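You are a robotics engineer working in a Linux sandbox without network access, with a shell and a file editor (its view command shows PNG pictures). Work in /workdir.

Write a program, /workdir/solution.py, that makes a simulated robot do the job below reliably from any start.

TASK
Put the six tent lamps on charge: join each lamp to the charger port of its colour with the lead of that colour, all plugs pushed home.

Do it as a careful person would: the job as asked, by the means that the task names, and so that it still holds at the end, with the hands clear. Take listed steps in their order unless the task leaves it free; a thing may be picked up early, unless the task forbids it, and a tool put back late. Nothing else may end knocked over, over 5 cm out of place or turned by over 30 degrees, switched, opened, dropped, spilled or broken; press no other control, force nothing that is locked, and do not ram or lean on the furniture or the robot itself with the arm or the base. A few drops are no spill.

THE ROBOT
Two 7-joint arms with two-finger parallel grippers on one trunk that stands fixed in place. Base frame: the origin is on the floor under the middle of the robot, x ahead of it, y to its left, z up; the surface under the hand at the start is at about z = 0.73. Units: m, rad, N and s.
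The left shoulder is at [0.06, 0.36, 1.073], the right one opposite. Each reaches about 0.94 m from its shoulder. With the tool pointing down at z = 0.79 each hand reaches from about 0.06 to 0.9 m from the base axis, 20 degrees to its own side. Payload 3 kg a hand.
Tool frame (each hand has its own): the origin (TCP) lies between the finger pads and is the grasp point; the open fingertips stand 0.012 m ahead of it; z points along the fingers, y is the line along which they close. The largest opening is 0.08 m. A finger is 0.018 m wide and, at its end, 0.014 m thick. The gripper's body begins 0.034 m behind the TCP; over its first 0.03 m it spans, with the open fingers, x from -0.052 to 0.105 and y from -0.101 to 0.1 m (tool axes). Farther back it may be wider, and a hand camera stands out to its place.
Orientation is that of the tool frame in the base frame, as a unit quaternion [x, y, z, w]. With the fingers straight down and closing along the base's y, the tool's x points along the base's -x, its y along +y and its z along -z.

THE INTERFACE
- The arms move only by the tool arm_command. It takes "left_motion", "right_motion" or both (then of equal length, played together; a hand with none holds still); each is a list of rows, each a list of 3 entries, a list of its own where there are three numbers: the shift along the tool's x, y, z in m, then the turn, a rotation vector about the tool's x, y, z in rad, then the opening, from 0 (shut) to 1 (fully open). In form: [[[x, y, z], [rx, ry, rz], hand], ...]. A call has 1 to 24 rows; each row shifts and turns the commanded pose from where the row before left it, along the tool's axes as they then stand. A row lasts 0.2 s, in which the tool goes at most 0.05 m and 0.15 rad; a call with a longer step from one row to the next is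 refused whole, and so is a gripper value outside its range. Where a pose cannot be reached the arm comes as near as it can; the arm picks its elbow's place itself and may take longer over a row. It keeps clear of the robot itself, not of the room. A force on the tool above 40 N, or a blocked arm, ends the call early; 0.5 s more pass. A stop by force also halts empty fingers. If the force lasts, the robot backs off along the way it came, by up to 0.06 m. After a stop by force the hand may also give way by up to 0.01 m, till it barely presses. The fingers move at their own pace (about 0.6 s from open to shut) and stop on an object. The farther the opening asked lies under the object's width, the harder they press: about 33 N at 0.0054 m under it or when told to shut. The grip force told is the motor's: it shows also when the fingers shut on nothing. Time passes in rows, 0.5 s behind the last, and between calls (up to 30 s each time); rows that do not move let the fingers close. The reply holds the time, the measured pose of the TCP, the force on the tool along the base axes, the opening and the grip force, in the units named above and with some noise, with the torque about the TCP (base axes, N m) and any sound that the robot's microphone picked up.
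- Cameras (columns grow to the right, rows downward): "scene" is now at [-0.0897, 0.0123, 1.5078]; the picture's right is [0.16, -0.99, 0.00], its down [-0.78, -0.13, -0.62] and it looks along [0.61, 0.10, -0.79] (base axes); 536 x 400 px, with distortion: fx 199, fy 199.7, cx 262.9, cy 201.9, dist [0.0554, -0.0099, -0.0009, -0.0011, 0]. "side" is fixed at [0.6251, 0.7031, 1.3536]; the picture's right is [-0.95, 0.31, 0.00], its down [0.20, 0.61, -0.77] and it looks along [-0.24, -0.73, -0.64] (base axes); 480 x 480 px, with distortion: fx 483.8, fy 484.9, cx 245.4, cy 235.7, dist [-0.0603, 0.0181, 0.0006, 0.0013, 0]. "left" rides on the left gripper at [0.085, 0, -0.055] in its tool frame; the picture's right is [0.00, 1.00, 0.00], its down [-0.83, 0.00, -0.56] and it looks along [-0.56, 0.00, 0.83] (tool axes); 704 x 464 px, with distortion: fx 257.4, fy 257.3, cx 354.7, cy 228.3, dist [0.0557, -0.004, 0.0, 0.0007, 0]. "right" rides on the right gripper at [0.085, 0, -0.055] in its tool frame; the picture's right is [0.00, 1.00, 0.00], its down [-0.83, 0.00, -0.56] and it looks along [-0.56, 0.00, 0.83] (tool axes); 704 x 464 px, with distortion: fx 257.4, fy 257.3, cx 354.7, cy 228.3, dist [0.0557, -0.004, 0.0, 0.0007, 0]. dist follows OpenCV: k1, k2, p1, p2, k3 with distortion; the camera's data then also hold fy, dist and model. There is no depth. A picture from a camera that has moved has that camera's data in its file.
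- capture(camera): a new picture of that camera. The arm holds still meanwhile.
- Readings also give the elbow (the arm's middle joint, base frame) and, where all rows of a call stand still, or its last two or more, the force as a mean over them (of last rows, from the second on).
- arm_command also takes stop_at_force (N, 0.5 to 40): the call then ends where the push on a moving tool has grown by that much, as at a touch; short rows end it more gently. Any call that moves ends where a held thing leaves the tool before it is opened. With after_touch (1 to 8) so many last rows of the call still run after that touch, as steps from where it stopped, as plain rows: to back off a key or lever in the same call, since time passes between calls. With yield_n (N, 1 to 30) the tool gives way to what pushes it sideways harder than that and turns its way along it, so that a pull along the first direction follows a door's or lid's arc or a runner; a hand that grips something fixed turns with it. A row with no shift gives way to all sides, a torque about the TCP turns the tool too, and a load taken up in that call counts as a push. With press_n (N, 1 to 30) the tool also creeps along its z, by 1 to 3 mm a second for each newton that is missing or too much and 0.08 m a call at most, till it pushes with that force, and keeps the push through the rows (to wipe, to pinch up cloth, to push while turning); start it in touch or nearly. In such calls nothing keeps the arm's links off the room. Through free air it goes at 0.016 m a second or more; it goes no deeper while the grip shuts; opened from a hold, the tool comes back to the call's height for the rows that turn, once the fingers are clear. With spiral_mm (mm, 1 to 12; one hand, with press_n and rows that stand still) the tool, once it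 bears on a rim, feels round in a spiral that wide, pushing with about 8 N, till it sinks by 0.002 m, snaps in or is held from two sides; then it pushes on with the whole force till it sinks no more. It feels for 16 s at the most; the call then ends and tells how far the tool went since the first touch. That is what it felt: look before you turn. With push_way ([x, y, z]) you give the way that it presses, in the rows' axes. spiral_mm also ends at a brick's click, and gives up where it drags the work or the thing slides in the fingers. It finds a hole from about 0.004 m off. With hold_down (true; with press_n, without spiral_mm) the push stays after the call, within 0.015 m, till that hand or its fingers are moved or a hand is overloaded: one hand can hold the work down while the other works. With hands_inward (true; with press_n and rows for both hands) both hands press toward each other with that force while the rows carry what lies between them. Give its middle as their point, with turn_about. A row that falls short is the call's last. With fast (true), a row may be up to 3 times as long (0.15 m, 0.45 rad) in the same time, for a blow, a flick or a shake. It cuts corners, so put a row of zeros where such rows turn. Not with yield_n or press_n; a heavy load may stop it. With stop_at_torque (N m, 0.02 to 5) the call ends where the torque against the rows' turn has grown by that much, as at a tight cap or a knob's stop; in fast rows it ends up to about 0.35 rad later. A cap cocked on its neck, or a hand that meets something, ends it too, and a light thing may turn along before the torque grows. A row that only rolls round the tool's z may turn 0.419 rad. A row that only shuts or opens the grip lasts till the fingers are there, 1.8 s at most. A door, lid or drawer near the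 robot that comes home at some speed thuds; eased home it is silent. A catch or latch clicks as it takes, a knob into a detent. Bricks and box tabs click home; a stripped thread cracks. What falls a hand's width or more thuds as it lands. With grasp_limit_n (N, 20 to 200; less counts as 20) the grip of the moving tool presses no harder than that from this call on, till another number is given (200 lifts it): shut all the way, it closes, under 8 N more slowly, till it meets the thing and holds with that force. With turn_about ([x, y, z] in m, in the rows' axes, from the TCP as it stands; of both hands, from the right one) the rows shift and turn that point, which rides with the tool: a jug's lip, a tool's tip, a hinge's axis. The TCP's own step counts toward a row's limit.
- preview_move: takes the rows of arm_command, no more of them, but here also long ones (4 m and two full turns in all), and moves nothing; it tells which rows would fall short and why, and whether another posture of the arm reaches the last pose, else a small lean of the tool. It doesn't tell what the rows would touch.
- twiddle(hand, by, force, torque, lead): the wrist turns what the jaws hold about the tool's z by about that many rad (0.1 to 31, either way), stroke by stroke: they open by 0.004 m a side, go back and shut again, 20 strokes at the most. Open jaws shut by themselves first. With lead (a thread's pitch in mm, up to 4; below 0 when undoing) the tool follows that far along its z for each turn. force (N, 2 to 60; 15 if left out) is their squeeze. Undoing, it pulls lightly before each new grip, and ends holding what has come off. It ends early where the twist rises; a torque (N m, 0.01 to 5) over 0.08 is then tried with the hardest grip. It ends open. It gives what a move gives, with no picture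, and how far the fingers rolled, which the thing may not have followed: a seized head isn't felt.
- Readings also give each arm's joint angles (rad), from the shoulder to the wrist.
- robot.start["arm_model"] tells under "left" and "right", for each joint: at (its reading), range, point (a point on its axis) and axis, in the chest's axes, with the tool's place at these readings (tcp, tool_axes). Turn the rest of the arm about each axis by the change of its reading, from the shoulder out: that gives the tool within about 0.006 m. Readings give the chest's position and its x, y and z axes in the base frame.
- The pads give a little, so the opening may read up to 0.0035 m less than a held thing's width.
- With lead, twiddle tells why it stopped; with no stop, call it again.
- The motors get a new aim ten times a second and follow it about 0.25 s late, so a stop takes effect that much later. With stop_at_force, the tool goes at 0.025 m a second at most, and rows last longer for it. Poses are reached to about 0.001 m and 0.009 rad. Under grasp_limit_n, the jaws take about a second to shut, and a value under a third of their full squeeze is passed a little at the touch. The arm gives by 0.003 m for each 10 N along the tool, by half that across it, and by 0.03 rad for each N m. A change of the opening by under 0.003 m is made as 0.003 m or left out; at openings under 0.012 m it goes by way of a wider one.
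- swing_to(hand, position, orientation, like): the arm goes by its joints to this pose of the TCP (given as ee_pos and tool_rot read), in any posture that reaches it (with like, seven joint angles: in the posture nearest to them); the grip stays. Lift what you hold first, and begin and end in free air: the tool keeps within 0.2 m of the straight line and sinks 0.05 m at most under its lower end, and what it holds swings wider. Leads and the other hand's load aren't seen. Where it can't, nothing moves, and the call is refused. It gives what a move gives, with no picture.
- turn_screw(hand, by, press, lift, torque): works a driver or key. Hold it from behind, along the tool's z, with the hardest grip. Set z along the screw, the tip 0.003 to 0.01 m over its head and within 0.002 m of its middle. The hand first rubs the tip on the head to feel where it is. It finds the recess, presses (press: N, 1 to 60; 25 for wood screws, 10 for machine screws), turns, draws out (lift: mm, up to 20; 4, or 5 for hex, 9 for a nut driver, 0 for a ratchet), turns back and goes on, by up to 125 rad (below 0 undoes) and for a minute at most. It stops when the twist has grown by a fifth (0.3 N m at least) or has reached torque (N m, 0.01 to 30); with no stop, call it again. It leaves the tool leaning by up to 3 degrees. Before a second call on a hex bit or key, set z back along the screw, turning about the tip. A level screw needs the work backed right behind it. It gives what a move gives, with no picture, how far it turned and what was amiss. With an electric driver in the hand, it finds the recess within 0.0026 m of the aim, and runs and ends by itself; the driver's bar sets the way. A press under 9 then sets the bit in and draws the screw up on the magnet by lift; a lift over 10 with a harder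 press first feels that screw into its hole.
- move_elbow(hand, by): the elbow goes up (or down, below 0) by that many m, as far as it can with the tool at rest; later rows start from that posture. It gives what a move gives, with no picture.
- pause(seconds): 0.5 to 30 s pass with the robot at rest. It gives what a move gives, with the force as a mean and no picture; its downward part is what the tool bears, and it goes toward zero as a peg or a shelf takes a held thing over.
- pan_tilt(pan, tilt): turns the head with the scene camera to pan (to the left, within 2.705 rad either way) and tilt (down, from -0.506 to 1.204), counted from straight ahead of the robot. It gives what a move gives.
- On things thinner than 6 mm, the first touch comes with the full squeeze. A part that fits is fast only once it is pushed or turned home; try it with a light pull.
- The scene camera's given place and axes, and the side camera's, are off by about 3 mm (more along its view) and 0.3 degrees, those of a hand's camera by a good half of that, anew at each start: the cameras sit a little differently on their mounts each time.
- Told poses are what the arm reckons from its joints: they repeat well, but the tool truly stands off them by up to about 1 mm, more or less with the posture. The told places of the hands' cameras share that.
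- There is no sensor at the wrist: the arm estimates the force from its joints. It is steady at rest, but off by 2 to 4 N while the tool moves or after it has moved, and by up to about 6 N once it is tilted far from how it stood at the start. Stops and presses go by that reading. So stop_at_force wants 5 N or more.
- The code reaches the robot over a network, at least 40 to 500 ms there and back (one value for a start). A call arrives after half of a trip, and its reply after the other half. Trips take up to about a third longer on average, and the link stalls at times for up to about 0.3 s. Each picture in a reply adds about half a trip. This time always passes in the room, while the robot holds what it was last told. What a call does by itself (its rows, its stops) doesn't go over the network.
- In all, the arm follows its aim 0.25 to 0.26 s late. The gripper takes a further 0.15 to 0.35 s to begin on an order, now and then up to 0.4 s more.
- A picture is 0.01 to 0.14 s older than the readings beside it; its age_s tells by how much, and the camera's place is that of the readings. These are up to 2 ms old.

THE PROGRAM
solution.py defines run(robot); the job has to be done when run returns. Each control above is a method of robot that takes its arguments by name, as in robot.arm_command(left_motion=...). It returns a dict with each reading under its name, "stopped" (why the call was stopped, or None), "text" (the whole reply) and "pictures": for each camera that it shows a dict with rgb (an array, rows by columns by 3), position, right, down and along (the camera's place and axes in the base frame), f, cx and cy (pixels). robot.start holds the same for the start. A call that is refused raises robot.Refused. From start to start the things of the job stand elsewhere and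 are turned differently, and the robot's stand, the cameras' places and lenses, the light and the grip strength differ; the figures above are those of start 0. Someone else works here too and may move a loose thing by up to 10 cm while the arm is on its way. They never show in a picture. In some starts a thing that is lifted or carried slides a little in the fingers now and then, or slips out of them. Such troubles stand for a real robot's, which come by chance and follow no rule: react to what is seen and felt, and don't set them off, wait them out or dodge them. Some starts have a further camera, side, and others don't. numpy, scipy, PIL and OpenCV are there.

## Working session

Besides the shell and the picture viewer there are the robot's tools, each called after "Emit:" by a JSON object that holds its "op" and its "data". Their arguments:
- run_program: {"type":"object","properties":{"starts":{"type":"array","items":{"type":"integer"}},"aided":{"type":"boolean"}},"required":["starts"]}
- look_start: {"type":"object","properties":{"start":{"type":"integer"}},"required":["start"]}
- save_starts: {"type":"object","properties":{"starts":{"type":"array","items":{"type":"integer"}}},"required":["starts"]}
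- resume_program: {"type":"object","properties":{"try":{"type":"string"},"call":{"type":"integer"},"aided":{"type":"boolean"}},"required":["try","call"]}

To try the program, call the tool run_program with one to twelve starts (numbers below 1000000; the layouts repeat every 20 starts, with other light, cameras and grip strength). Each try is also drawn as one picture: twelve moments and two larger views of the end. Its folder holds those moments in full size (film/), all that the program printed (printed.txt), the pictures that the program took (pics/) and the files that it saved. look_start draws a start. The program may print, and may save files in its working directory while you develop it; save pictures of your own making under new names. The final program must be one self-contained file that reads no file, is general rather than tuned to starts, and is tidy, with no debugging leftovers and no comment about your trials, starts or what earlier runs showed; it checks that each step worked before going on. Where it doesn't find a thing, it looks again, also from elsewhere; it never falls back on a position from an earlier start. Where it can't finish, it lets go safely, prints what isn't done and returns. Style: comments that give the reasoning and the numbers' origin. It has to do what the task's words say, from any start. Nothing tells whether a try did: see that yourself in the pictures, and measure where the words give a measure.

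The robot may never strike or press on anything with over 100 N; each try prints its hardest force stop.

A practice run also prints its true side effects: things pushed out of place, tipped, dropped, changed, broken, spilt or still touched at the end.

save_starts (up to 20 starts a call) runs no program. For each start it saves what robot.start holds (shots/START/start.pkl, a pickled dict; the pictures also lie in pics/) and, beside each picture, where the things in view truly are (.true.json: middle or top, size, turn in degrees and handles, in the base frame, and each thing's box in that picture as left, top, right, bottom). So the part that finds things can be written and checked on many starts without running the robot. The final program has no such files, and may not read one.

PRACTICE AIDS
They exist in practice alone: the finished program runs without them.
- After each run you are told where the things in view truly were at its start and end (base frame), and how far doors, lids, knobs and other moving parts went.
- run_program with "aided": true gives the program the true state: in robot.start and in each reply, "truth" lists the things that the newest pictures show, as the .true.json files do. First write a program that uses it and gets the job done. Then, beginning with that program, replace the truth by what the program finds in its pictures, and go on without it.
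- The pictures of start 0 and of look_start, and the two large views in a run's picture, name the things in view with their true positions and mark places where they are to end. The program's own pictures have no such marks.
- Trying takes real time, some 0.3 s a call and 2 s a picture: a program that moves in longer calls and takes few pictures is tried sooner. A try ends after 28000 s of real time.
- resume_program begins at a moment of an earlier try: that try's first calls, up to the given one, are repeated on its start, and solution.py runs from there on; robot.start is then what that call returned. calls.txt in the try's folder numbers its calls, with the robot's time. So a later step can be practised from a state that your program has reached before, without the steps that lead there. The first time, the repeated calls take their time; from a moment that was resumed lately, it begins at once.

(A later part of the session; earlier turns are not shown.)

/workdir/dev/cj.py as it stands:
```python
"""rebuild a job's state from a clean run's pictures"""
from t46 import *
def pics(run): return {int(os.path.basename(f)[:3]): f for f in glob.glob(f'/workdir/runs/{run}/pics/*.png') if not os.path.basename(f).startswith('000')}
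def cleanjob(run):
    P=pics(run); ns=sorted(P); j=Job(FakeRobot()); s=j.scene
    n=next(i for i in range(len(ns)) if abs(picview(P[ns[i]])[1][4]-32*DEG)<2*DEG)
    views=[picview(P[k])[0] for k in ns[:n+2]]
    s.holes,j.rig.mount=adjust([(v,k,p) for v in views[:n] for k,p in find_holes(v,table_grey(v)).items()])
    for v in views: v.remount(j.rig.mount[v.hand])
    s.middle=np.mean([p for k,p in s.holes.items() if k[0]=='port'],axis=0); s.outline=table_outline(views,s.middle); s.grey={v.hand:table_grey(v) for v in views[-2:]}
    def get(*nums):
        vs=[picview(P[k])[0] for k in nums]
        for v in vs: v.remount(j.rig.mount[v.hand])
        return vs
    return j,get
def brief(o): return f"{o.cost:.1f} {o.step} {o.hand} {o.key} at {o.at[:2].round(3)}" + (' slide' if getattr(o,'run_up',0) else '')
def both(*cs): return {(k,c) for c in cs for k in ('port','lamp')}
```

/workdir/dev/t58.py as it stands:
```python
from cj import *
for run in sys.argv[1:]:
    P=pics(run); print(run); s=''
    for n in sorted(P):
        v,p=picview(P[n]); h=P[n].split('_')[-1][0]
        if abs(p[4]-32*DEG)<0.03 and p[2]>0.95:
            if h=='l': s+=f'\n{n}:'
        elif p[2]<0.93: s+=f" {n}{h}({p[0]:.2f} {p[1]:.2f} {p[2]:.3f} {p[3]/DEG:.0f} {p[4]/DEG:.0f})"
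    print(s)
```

View /workdir/runs/053_start606/film.png

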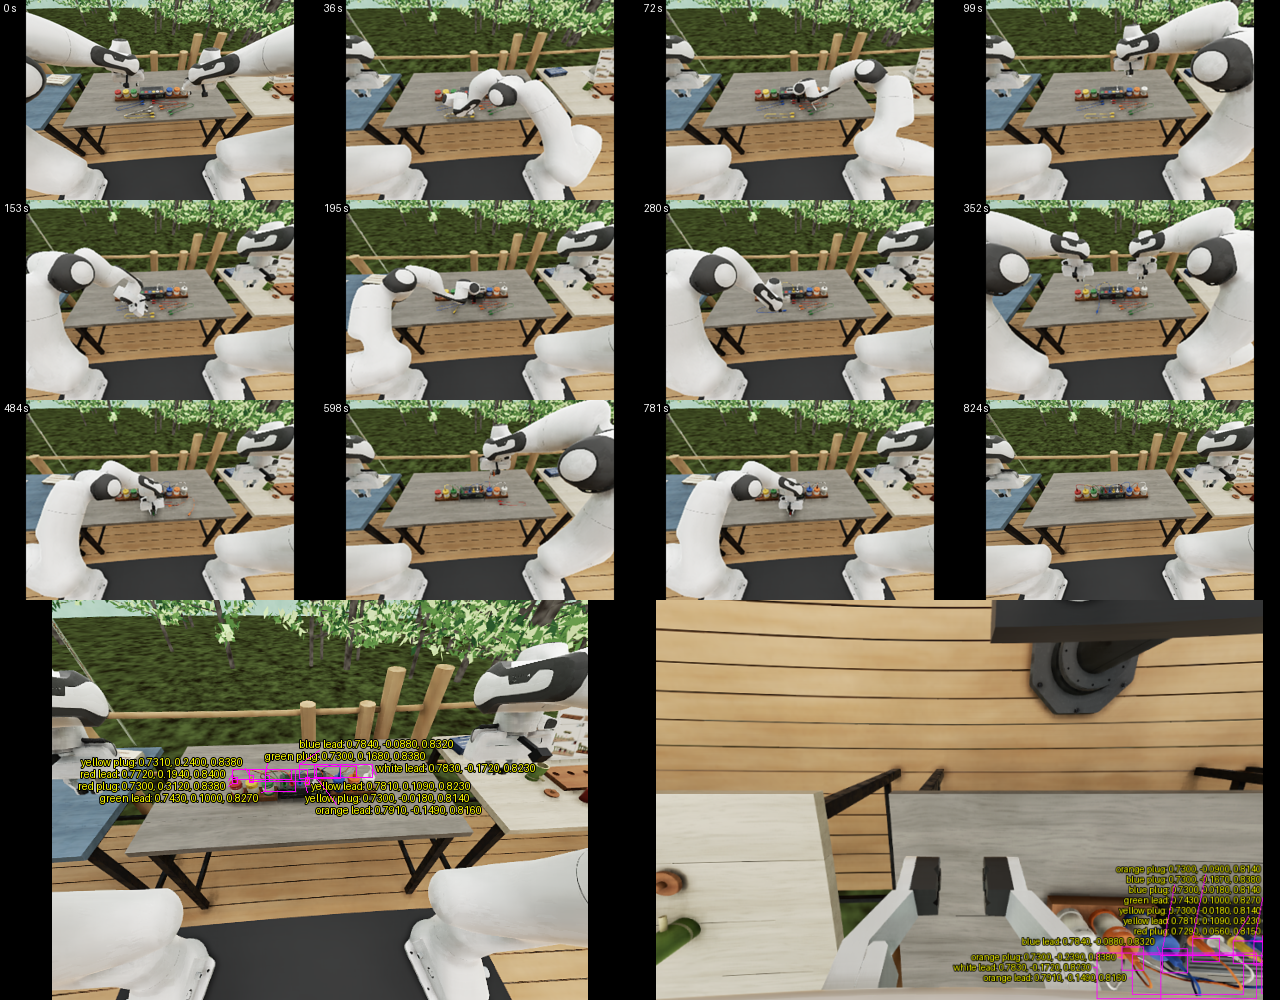

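```bash
cd /workdir && cat src/i_job.py
```

```text
# -------------------------------------------------------------------------------------------------------------- doing

OVER_ALL = TABLE + 0.24     # the TCP is clear of the cables that arch over the lamps
AT_LATCH = 0.005            # how far a pin goes in before the latch resists
# Where the pin tries for its hole, which catches it from 2 mm off. The jaws centre the plug along y, so the doubt is
# mostly along x.
PECKS = 0.003 * np.array([(0, 0, 0), (1, 0, 0), (-1, 0, 0), (2, 0, 0), (-2, 0, 0), (0, 1, 0), (0, -1, 0),
                          (1, 1, 0), (1, -1, 0), (-1, -1, 0), (-1, 1, 0), (3, 0, 0)])
ROUNDS = 3 * len(HOLES)     # for each plug: a step to prepare, one to connect and one to spare


class Job:
    """The steps, and the loop that chooses and makes them."""

    def __init__(self, robot):
        self.rig = Rig(robot)
        self.scene = Scene(self.rig)
        self.planner = Planner(self.rig, self.scene)
        self.holding = None         # the widths that the working hand may read while it holds something
        self.hold = USUAL_HOLD      # how the held plug sits in it
        self.to_press = set()       # the keys of plugs that are to be pushed once more
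        self.loose = set()          # the keys of plugs that stand in their holes but have not snapped home

    # ---- taking hold

    def approach(self, hand, pose, opening):
        """Come down to a pose from above, while the other hand makes room."""
        rig, other = self.rig, OTHER[hand]
        rig.opening[hand] = opening
        above = rig.in_reach(hand, shifted(pose, (OVER_ALL - pose[2]) * UP))
        must(rig.move_both({other: [parked(other)], hand: [above, pose]}), 'the hand could not get there')

    def feel_to(self, hand, grasp):
        """Go the last of the way to a grasp at 10 mm a second. A touch within 5 mm of it is the table."""
        rig = self.rig
        if not rig.move(hand, grasp, step=0.002, stop_at_force=TOUCH):
            must(np.linalg.norm((rig.pose(hand) - grasp)[:3]) < 0.005, 'something is under the fingers')
            rig.move_by(hand, 0.0005 * UP)        # so that the fingers don't scrape as they close

    def feel_down(self, hand, grasp, distance=0.02):
        """Begin to feel from higher than a plug is thick."""
        must(self.rig.move(hand, backed_off(grasp, distance)), 'the hand could not get down')
        self.feel_to(hand, grasp)

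    def close(self, hand, widths):
        """Close, and check by the width what the jaws have."""
        width = self.rig.grip(hand, 0)
        must(any(low < width < high for low, high in widths), 'the jaws closed on the wrong width')
        self.holding = widths

    def pick_plug(self, option):
        """Take a lying plug. It is looked at from close by, and again between the fingers, because someone may have
        moved it and because the hand can shift it by its cable on the way there."""
        rig, scene, hand, plug = self.rig, self.scene, option.hand, option.plug

        def grasp(ahead=0.0):
            pose = plug_grasp(hand, plug.point + ahead * heading(plug.yaw), plug.yaw, option.lean)
            pose[3] = rig.aim[hand][3] + wrapped(pose[3] - rig.aim[hand][3])
            return pose

        self.approach(hand, backed_off(plug_grasp(hand, plug.point, plug.yaw, option.lean), 0.065), PLUG_OPENING)
        plug = scene.close_up(hand, plug.point).same_plug(plug, 0.012)      # farther off, its room is judged anew
        must(plug, 'the plug is not where it was')
        self.feel_down(hand, grasp(option.run_up))
        if option.run_up:
            self.feel_to(hand, shifted(grasp(), 0.0005 * UP))
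        for _ in range(2):
            close_up = scene.close_up(hand, plug.point)
            before, now = plug, close_up.same_plug(plug, 0.03 if option.run_up else 0.02)
            # In the fingers' shadow a poor fit misleads, but by no more than 4 mm.
            if now and (now.quality > 0.82 or np.linalg.norm(now.point - plug.point) > 0.005):
                plug = now
            must(close_up.shows(plug), 'the plug is not between the fingers')
            if np.linalg.norm(plug.point - before.point) < 0.0025:      # within the room that the fingertips have
                break
            if option.run_up:
                self.feel_to(hand, shifted(grasp(), 0.0005 * UP))
            else:
                rig.move_by(hand, 0.004 * UP)
                self.feel_down(hand, grasp(), 0.005)
        self.close(hand, PLUG_WIDTHS)
        self.hold = hold_of(plug.point, plug.yaw, rig.pose(hand))

    # ---- carrying

    def carry(self, hand, *way, smooth=False, step=0.045):
        """Move with something in the jaws, and check that it is still there."""
        rig = self.rig
        way = [rig.in_reach(hand, pose) for pose in way]
        done = rig.glide(hand, *way) if smooth else rig.move(hand, *way, step=step)
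        must(rig.width(hand) > self.holding[0][0], 'the lead slipped out')
        must(done, 'the hand was held up')

    def carry_upright(self, hand, *places):
        """Take the held plug's tip through these places near the row, at a pace that doesn't swing its cable."""
        self.carry(hand, *(upright(self.hold, place) for place in places), step=0.03)

    def lift(self, hand, height, **options):
        self.carry(hand, shifted(self.rig.aim[hand], height * UP), **options)

    def lift_out(self, option, table):
        """Lift the held plug till the whole lead hangs free."""
        hand, middle, lie = option.hand, self.scene.middle, table.lie(option.key[1])
        self.lift(hand, 0.1)        # the palm is then over the lamps and free to turn
        if lie.covered:
            # Lifted on the spot, it would stand the other lead on end, to topple over the table's edge.
            top = pose_at(self.planner.way_out(option, lie).point - HANG)
            self.carry(hand, pose_at([*top[:2], OVER_ALL]), step=0.02)
        else:
            # Straight up from the other plug, so as not to drag the other leads, but well clear of edge and row.
            ahead = np.clip(option.partner[0], middle[0] - 0.21, middle[0] - 0.12)
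            top = pose_at([ahead, option.partner[1], TABLE + 0.03] - HANG)
        self.carry(hand, top, smooth=True)

    def lay_out(self, hand, key, table):
        """Lay the plug that hangs from the hand on a clear spot, and go on to the port. Gives the pose in which the
        lead hung over that spot."""
        port, spot = self.scene.holes[key], self.planner.free_spot(table, key[1], hand)
        self.planner.spots[key[1]].append(spot)
        touch = pose_at([*spot.point[:2], TABLE] - HANG)
        hanging = shifted(touch, 0.03 * UP)
        self.carry(hand, hanging, smooth=True)
        # The plug lands slowly on its pin. Going down and halfway to the port then lays it with its pin outward.
        self.carry(hand, shifted(touch, -(0.01 + spot.knot) * UP), step=0.004)
        self.carry(hand, shifted(touch, (port - spot.point) * [0.5, 0.4, 0] - (0.15 + spot.knot / 3) * UP), step=0.02)
        self.rig.swing_out_elbow(hand)
        self.carry_upright(hand, port + [-0.02, 0.05 * spot.side, 0.075])
        return hanging

    def to_port(self, option, table):
        """Plug the held end into its port. Where the cable has come to lie across the port, lay it another way."""
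        hand, key = option.hand, option.key
        self.lift_out(option, table)
        for tries_left in (2, 1, 0):
            hanging = self.lay_out(hand, key, table)
            if self.sight_hole(hand, key) or not tries_left:
                break
            self.lift(hand, 0.1)
            self.carry(hand, hanging, smooth=True)
        self.plug_in(hand, key)

    def to_lamp(self, hand, key):
        """Take the second plug over the row, so that the slack falls behind it, clear of the open holes. The way
        stays within 0.35 m of the port, so the cable is never taut."""
        port, lamp, start = self.scene.holes[mate(key)], self.scene.holes[key], self.rig.aim[hand]
        self.carry(hand, shifted(start, 0.1 * UP), pose_at([port[0] - 0.12, (start[1] + port[1]) / 2, TABLE + 0.34]))
        self.rig.swing_out_elbow(hand)
        between = 0.6 * port + 0.4 * lamp
        way = [between + 0.29 * UP, between + [0.11, 0, 0.24]]
        for _ in range(2):      # coming from behind once more draws the slack off the hole
            self.carry_upright(hand, *way, lamp + [0.1, 0, 0.11], lamp + 0.09 * UP)
            bare = self.sight_hole(hand, key)
            way, lamp = [lamp + 0.09 * UP], self.scene.holes[key]
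            if bare:
                break
        # The slack may hang lower than the pin. Coming down behind the lamp's rim keeps it from under the plug.
        self.carry_upright(hand, lamp + [0.03, 0, 0.045], lamp + [0.03, 0, 0.01])
        self.plug_in(hand, key)

    def put_down(self, hand, colour, table):
        """Lower the held plug onto a clear spot, lying as it was taken."""
        rig, spot = self.rig, self.planner.free_spot(table, colour, hand)
        pose = shifted(plug_grasp(hand, spot.point, spot.yaw, self.hold.lean), 0.003 * UP)
        rig.rise(hand, OVER_ALL)
        rig.move(hand, shifted(pose, 0.2 * UP), shifted(pose, 0.015 * UP))
        rig.move(hand, pose, step=0.004, stop_at_force=TOUCH)

    def drop_cable(self, hand, colour):
        """Let go of a cable just over the table. It can stay hanging on top of a pad, so the jaws open wide and the
        hand looks at itself: drawn on the table's plane, a cable so near the camera is thicker than a plug, and covers
        more than twice the 900 mm2 of the lead's two plugs."""
        rig, low = self.rig, self.rig.aim[hand]
        self.holding = None
        rig.grip(hand, FULL_OPENING)
        for along in SIDE[hand] * np.array([-0.16, 0.16, -0.16]):
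            rig.move(hand, shifted(low, 0.1 * UP), rig.in_reach(hand, pose_at(low[:3] + 0.22 * UP, 0, 45 * DEG)))
            table = self.scene.table_map([rig.look(hand)])
            if table.lumps(table.layers[colour]).sum() * table.plan.cell ** 2 < 0.002:
                return
            low = shifted(low, [0, along, 0])     # brought straight down, the lead could topple over the edge
            rig.move(hand, rig.in_reach(hand, low), step=0.02)

    # ---- plugging in

    def sight_hole(self, hand, key):
        """Hover over the hole, high enough to see it past the pin, and tell whether it is there and bare. A cable
        across it would be caught under the plug; beside a port, the plug's own would too, as it slackens on the way
        down. If the hole has been moved, follow it."""
        holes, grey = self.scene.holes, self.scene.grey[hand]
        for _ in range(3):
            self.carry_upright(hand, holes[key] + 0.055 * UP)
            view = self.rig.look(hand)
            pixel = find_holes(view, grey).get(key)
            if pixel is None:
                break
            # So flat a view fixes y to 1 mm, as the survey does, but x only to 10 mm.
            seen = view.on_plane(pixel, FACE[key[0]])
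            off = seen - holes[key]
            if abs(off[0]) < 0.014 and abs(off[1]) < 0.004:
                holes[key] = holes[key] + off * [0, 0.5, 0]
                return key[0] == 'lamp' or not cable_beside(view, grey, seen, key[1])
            holes[key] = seen
        return False

    def feel_for_hole(self, hand, key):
        """Get the pin into the hole; gives the height of the hand with the tip level with the face.

        A lamp stands loose in its rack and would rock along with a pin that rubs over it, so the pin only dabs. A
        touch 10 mm beside the hole tells where the face is, even if the plug has slid in the fingers."""
        rig, level = self.rig, upright(self.hold, self.scene.holes[key])
        beside = shifted(level, [-0.01, 0, 0])
        self.carry(hand, shifted(beside, 0.01 * UP), step=0.02)
        rig.move(hand, shifted(beside, -0.012 * UP), step=0.002, stop_at_force=TOUCH)
        must(rig.reading['stopped'], f'the {key[0]} was not felt')
        must(abs(rig.pose(hand)[2] - level[2]) < 0.007, 'the plug sits wrongly in the fingers')
        level[2] = rig.pose(hand)[2]
        for offset in PECKS:
            # Asked 5 mm down, the pin goes 3 mm into the hole, or stays on the face with 12 N. The poses are doubled
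            # so that the arm, which follows a row late, doesn't cut the corners.
            lifted, above = rig.aim[hand].copy(), shifted(level, offset + 0.003 * UP)
            lifted[2] = above[2]
            dab = lifted, lifted, above, above, shifted(above, -0.008 * UP)
            must(rig.move(hand, *dab, step=0.004), 'the hand was held up')
            if rig.pose(hand)[2] < level[2] - 0.0017:
                return level[2]
        raise Setback('the pin did not find the hole')

    def push(self, hand, rest):
        """Push down till the latch snaps, and once more to seat the plug; tells whether it snapped. Each 3 mm of aim
        add 6 N, so the push ends at 32 N at the most, which is enough for any push fit.

        A side force jams the pin, so the hand gives way by the arm's own 0.15 mm a newton to what passes the 3 N by
        which the reading may be off. The force counts from the reading at rest."""
        rig, since = self.rig, len(self.rig.sounds)
        for _ in range(8):
            force = rig.force(hand) - rest
            shift = 0.00015 * (force - force.clip(-3, 3)) * [1, 1, 0] - 0.003 * UP
            if force[2] > (14 if rig.heard('snap', since) else 26) or not rig.move_by(hand, shift):
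                break
        rig.move(hand, rig.pose(hand))      # take the force off
        return rig.heard('snap', since)

    def reach_standing(self, hand, key):
        """Bring the open hand in front of a plug that stands in its hole."""
        rig, grasp = self.rig, upright(USUAL_HOLD, self.scene.holes[key] - PIN * UP)
        self.approach(hand, pose_at(grasp[:3] + [-0.12, 0, 0.2]), STANDING_OPENING)
        rig.swing_out_elbow(hand)
        must(rig.move(hand, shifted(grasp, BACK_OUT + 0.01 * UP), shifted(grasp, 0.4 * BACK_OUT)),
             'the hand could not get there')

    def grip_standing(self, hand, key, depth):
        """Close on a plug that stands so deep in its hole; gives the force reading before that."""
        rig, self.hold = self.rig, USUAL_HOLD
        must(rig.move(hand, upright(self.hold, self.scene.holes[key] - depth * UP), step=0.01), 'the hand was held up')
        rest = rig.force(hand)
        try:
            self.close(hand, PLUG_WIDTHS)
        finally:
            if rig.width(hand) < PLUG_WIDTHS[0][0]:       # there is no plug after all
                self.scene.filled.discard(key)
        return rest

    def let_go(self, hand):
        self.holding = None
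        self.rig.grip(hand, STANDING_OPENING)

    def pull_out(self, hand, key):
        """Draw the held plug out of a port. Its pop is no sign that another plug came loose."""
        since = len(self.rig.sounds)
        self.scene.filled.remove(key)
        self.lift(hand, 0.025, step=0.005)
        del self.rig.sounds[since:]

    def leave_standing(self, hand):
        self.let_go(hand)
        self.rig.move_by(hand, BACK_OUT)

    def plug_in(self, hand, key):
        """Stand the held plug in its hole and push it home: it has to snap, and to sink by its pin's length."""
        rig = self.rig
        rest, since = rig.force(hand), len(rig.sounds)
        face = self.feel_for_hole(hand, key)
        for keys in (self.scene.filled, self.loose, self.to_press):
            keys.add(key)
        home = self.push(hand, rest) and rig.pose(hand)[2] < face - PIN + 0.001
        for _ in range(2):
            if not home:
                # The plug is askew, the fingertips have met the face, or a cable has to be squeezed aside. Let go, the
                # plug stands straight in the hole and can be taken anew; lifted, it would take a lamp along.
                self.let_go(hand)
                home = self.push(hand, self.grip_standing(hand, key, AT_LATCH))
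        if rig.heard('snap', since):      # a latch snaps only once, however often the plug is pushed after that
            self.loose.remove(key)
        if home:
            self.to_press.remove(key)
        elif key[0] == 'port':
            self.pull_out(hand, key)
            raise Setback('the plug did not go home')
        self.leave_standing(hand)

    # ---- the steps

    def connect(self, option, table):
        self.pick_plug(option)
        if mate(option.key) in self.scene.filled:
            self.to_lamp(option.hand, option.key)
        else:
            self.to_port(option, table)

    def lay_again(self, option, table):
        """The free plug can't be taken: pull the other one out of its port and lay the lead anew."""
        self.reach_standing(option.hand, option.key)
        self.grip_standing(option.hand, option.key, PIN)
        self.pull_out(option.hand, option.key)
        self.to_port(option, table)

    def rake(self, option, table):
        """No plug can be taken where it lies: push one into the open with the shut fingertips. The hand leans away
        from the row as it comes down, then straightens, which lifts its camera over what lies ahead."""
        rig, hand, way = self.rig, option.hand, heading(option.way)

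        def at(distance, height, pitch=AWAY):
            return tips_at(hand, option.at + distance * way + height * UP, option.way + np.pi, pitch)

        self.approach(hand, at(-RAKE_GAP, 0.07), 0)
        start = shifted(at(-RAKE_GAP, 0), self.scene.cable_shift(hand, option.key[1], option.at))
        # The tips must neither scrape nor pass over the middle of the cable, 2 mm up. The arm's pose is too unsure
        # for that, so the height comes from a touch on the table: a slow one, as both are hard.
        self.feel_down(hand, shifted(start, 0.002 * UP))
        rig.move(hand, shifted(start, -0.002 * UP), step=0.0004, stop_at_force=TOUCH)
        height = rig.pose(hand)[2] - start[2] + 0.0008
        must(height < 0.0035, 'something is under the fingers')
        rig.move(hand, shifted(start, height * UP))
        stroke = at(0.01, height), at(0.04, height, -8 * DEG), at(option.far, height, -8 * DEG)
        pushed = rig.move(hand, *stroke, step=0.005, stop_at_force=1.5 * TOUCH)
        back = shifted(rig.aim[hand], -0.003 * way)       # off the cable, which would ride up with the fingers
        rig.move(hand, back, shifted(back, 0.06 * UP), step=0.015)
        must(pushed, 'the rake was held up')
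        self.planner.tried.append(option)     # in case the next map shows the lead where it was

    def move_lead(self, option, table):
        """No plug can be taken where it lies: lift the lead by its cable and lay it out in the open. Its lower plug
        lands slowly. The hand then goes sideways by less than it goes down, so that nothing is dragged."""
        hand, colour, length = option.hand, option.key[1], option.length
        first, last = self.planner.free_line(table, colour, hand, 0.7 * length)
        self.approach(hand, shifted(option.grasp, 0.07 * UP), CABLE_OPENING)
        self.feel_down(hand, shifted(option.grasp, self.scene.cable_shift(hand, colour, option.at)))
        self.close(hand, CABLE_WIDTHS)
        touch = pose_at(first + (length + PIN_TIP + RELIEF + 0.003) * UP)
        self.lift(hand, 0.12)
        self.carry(hand, shifted(touch, 0.04 * UP), smooth=True)
        self.carry(hand, shifted(touch, -0.02 * UP), step=0.006)
        self.carry(hand, pose_at(last + 0.026 * UP), step=0.025)      # the fingertips stop a plug's thickness up
        self.drop_cable(hand, colour)

    def press_again(self, option, table):
        """Push on a plug that may not be home. It is taken halfway between the latch and home, which suits both."""
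        hand, key = option.hand, option.key
        self.to_press.remove(key)
        self.reach_standing(hand, key)
        if self.push(hand, self.grip_standing(hand, key, (AT_LATCH + PIN) / 2)):
            self.loose.discard(key)
        self.leave_standing(hand)

    # ---- the whole job

    def withdraw(self, hand, colour, table):
        """End a step, however it went: nothing in the jaws, both arms up and in their first posture."""
        rig, middle = self.rig, self.scene.middle
        if self.holding == PLUG_WIDTHS and rig.width(hand) > PLUG_WIDTHS[0][0]:
            self.put_down(hand, colour, table)
        self.holding = None
        if rig.opening[hand] == 0:
            rig.grip(hand, CABLE_OPENING)
        rig.rise(hand, OVER_ALL + 0.05)       # a swing may sink by so much
        rig.opening[hand] = PLUG_OPENING
        for each in (hand, OTHER[hand]):      # on the way to the next look, and two palms' widths apart
            rig.settle(each, pose_at([middle[0] - 0.12, middle[1] + 0.22 * SIDE[each], OVER_ALL + 0.06], 0, 15 * DEG))

    def choose(self, views):
        """The next step and the map it was chosen on. If none is good, look from nearer the table's edge too, and
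        then from farther to the sides."""
        scene = self.scene
        for elsewhere in (((-0.15, 0), 0.14), ((-0.1, 0), 0.36), None):
            scene.review_holes(views[-2:])
            table = scene.table_map(views)
            option = self.planner.next_step(table)
            if not elsewhere or len(scene.filled) == len(HOLES) or option and option.cost < POOR:
                break
            views = views + scene.look_down(*elsewhere)
        if option is None and self.to_press & scene.filled:
            key = min(self.to_press & scene.filled)
            hand = min(SIDE, key=lambda hand: self.planner.hole_strain(hand, key))
            option = Record(step='press_again', hand=hand, key=key, at=scene.holes[key])
        return option, table

    def work(self):
        scene = self.scene
        views = scene.find_row()
        for _ in range(ROUNDS):
            option, table = self.choose(views)
            if option is None:
                return
            since, failed = len(self.rig.sounds), False
            try:
                getattr(self, option.step)(option, table)
            except Setback as setback:
                print(f'{option.key[1]} lead: {setback}')
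                self.planner.tried.append(option)
                failed = True
            finally:
                self.withdraw(option.hand, option.key[1], table)
            if failed or len(scene.filled) == len(HOLES):     # has a hole been moved, or is one open after all?
                scene.review_holes(scene.look_at_row())
            if self.rig.heard('pop', since):                  # the sound of a plug that leaves its latch
                self.to_press |= scene.filled
            views = scene.look_down()

    def undone(self):
        for kind, colour in HOLES:
            if (kind, colour) not in self.scene.filled:
                yield f'no plug in the {colour} {kind}'
            elif (kind, colour) in self.loose:
                yield f'the plug in the {colour} {kind} has not snapped home'


def run(robot):
    job = Job(robot)
    try:
        job.work()
    except Exception as error:      # whatever ends the work, the hands are cleared and the state is told
        print(f'Stopped: {error}')
    job.rig.move_both({hand: [parked(hand)] for hand in SIDE})
    print('\n'.join(f'Not done: {what}.' for what in job.undone()) or 'All six lamps are on charge.')
```

```bash
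cd /workdir && python3 dev/t58.py 053_start606 2>&1 | cut -c1-400; cat dev/pm.py; ls runs/053_start606/pics/*.png | tail -12; grep -n "^def \|^class " dev/cj.py
```

```text
053_start606

13: 17r(0.57 0.06 0.803 115 45) 20r(0.59 0.02 0.747 117 45) 36r(0.72 -0.05 0.885 0 -45)
54: 58r(0.58 -0.18 0.809 28 35) 61r(0.55 -0.19 0.749 25 35) 66r(0.56 -0.19 0.747 26 35) 74r(0.72 -0.31 0.909 -0 -55)
101: 105l(0.52 0.05 0.803 86 45) 108l(0.52 0.01 0.746 89 45) 122l(0.72 -0.02 0.884 -0 -45)
139: 142l(0.58 0.14 0.809 -29 35) 145l(0.55 0.16 0.746 -29 35) 152l(0.72 0.24 0.907 0 -55)
170: 174l(0.64 0.13 0.815 12 -21)
187: 191l(0.55 0.11 0.803 97 45) 194l(0.56 0.08 0.746 98 45) 206l(0.72 0.02 0.883 -0 -45)
223: 226l(0.58 0.13 0.808 -11 35) 229l(0.55 0.14 0.747 -11 35) 236l(0.72 -0.17 0.908 0 -55)
254: 258r(0.52 -0.19 0.803 -66 45) 262r(0.50 -0.16 0.749 -68 45) 274r(0.72 0.09 0.884 0 -45)
290: 293l(0.55 0.00 0.808 6 35) 296l(0.52 -0.00 0.747 8 35) 303l(0.72 0.17 0.909 -0 -55)
319: 322r(0.52 -0.34 0.803 -43 45) 325r(0.49 -0.31 0.747 -42 45) 337r(0.72 -0.09 0.884 0 -45)
353: 356r(0.58 -0.22 0.809 48 35) 359r(0.56 -0.24 0.747 49 35) 366r(0.72 -0.24 0.909 -0 -55)
383: 386r(0.61 -0.31 0.816 -10 -21)
398: 402r(0.54 -0.29 0.803 -97 45) 405r(0.55 -0.25 0.747 -97 45) 416r(0.72 0.05 0.885 -0 -46) 426r(0.72 0.05 0.885 0 -45) 437r(0.72 0.05 0.884 0 -45)
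453: 456l(0.55 0.02 0.809 -8 35) 459l(0.52 0.02 0.746 -8 35) 466l(0.72 0.31 0.907 0 -55)
485:
"""pm.py TRY cols x0,y0,x1,y1 scale names...: montage of a try's pictures."""
import sys,glob,cv2,numpy as np
d,cols,box,sc=sys.argv[1],int(sys.argv[2]),[int(v) for v in sys.argv[3].split(',')],float(sys.argv[4])
t=[]
for n in sys.argv[5:]:
    f=glob.glob(f'/workdir/runs/{d}/pics/{int(n):03d}_*.png')[0]
    im=cv2.resize(cv2.imread(f)[box[1]:box[3],box[0]:box[2]],None,fx=sc,fy=sc,interpolation=cv2.INTER_CUBIC)
    cv2.putText(im,f.split('/')[-1][:5],(5,20),0,0.7,(0,255,255),2); t.append(im)
while len(t)%cols: t.append(0*t[0])
cv2.imwrite('/workdir/dev/a.png',np.vstack([np.hstack(t[i:i+cols]) for i in range(0,len(t),cols)]))
runs/053_start606/pics/416_right.png
runs/053_start606/pics/426_right.png
runs/053_start606/pics/437_right.png
runs/053_start606/pics/453_left.png
runs/053_start606/pics/454_right.png
runs/053_start606/pics/456_left.png
runs/053_start606/pics/459_left.png
runs/053_start606/pics/466_left.png
runs/053_start606/pics/482_left.png
runs/053_start606/pics/483_right.png
runs/053_start606/pics/485_left.png
runs/053_start606/pics/486_right.png
3:def pics(run): return {int(os.path.basename(f)[:3]): f for f in glob.glob(f'/workdir/runs/{run}/pics/*.png') if not os.path.basename(f).startswith('000')}
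4:def cleanjob(run):
16:def brief(o): return f"{o.cost:.1f} {o.step} {o.hand} {o.key} at {o.at[:2].round(3)}" + (' slide' if getattr(o,'run_up',0) else '')
17:def both(*cs): return {(k,c) for c in cs for k in ('port','lamp')}
```

```bash
cd /workdir && python3 dev/pm.py 053_start606 2 0,0,704,464 1.0 416 426 437 466 && cp dev/a.png dev/b.png && python3 dev/pm.py 053_start606 1 130,130,580,300 3 482 483; sed -n '/^37[0-9] /,$p' runs/053_start606/calls.txt | awk '{printf "%s:%s:%s ", $1,$2,substr($4,1,4)}'
```

```text
370:697.5:capt 371:698.8:arm_ 372:703.4:arm_ 373:708.1:arm_ 374:710.9:arm_ 375:713.5:arm_ 376:715.1:move 377:717.1:arm_ 378:718.2:arm_ 379:718.4:capt 380:719.7:arm_ 381:724.3:arm_ 382:729.0:arm_ 383:734.4:arm_ 384:739.8:arm_ 385:740.8:arm_ 386:742.6:arm_ 387:744.6:arm_ 388:745.6:arm_ 389:745.7:capt 390:747.0:arm_ 391:749.4:arm_ 392:751.6:arm_ 393:752.4:arm_ 394:753.2:arm_ 395:754.0:arm_ 396:754.9:arm_ 397:755.6:arm_ 398:756.5:arm_ 399:757.7:arm_ 400:758.7:arm_ 401:760.3:arm_ 402:764.0:swin 403:766.4:swin 404:768.4:arm_ 405:768.5:capt 406:768.7:capt 407:773.8:arm_ 408:773.9:capt 409:775.8:arm_ 410:778.6:arm_ 411:778.7:capt 412:780.8:arm_ 413:784.0:arm_ 414:786.5:move 415:791.8:arm_ 416:792.9:arm_ 417:793.0:capt 418:794.5:arm_ 419:795.5:arm_ 420:797.5:arm_ 421:799.8:arm_ 422:800.6:arm_ 423:801.4:arm_ 424:802.2:arm_ 425:803.0:arm_ 426:804.6:arm_ 427:805.7:arm_ 428:807.5:arm_ 429:808.9:arm_ 430:813.0:swin 431:814.7:swin 432:816.8:arm_ 433:816.9:capt 434:817.1:capt 435:819.4:arm_ 436:819.5:capt 437:819.6:capt 438:823.9:arm_ 
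```

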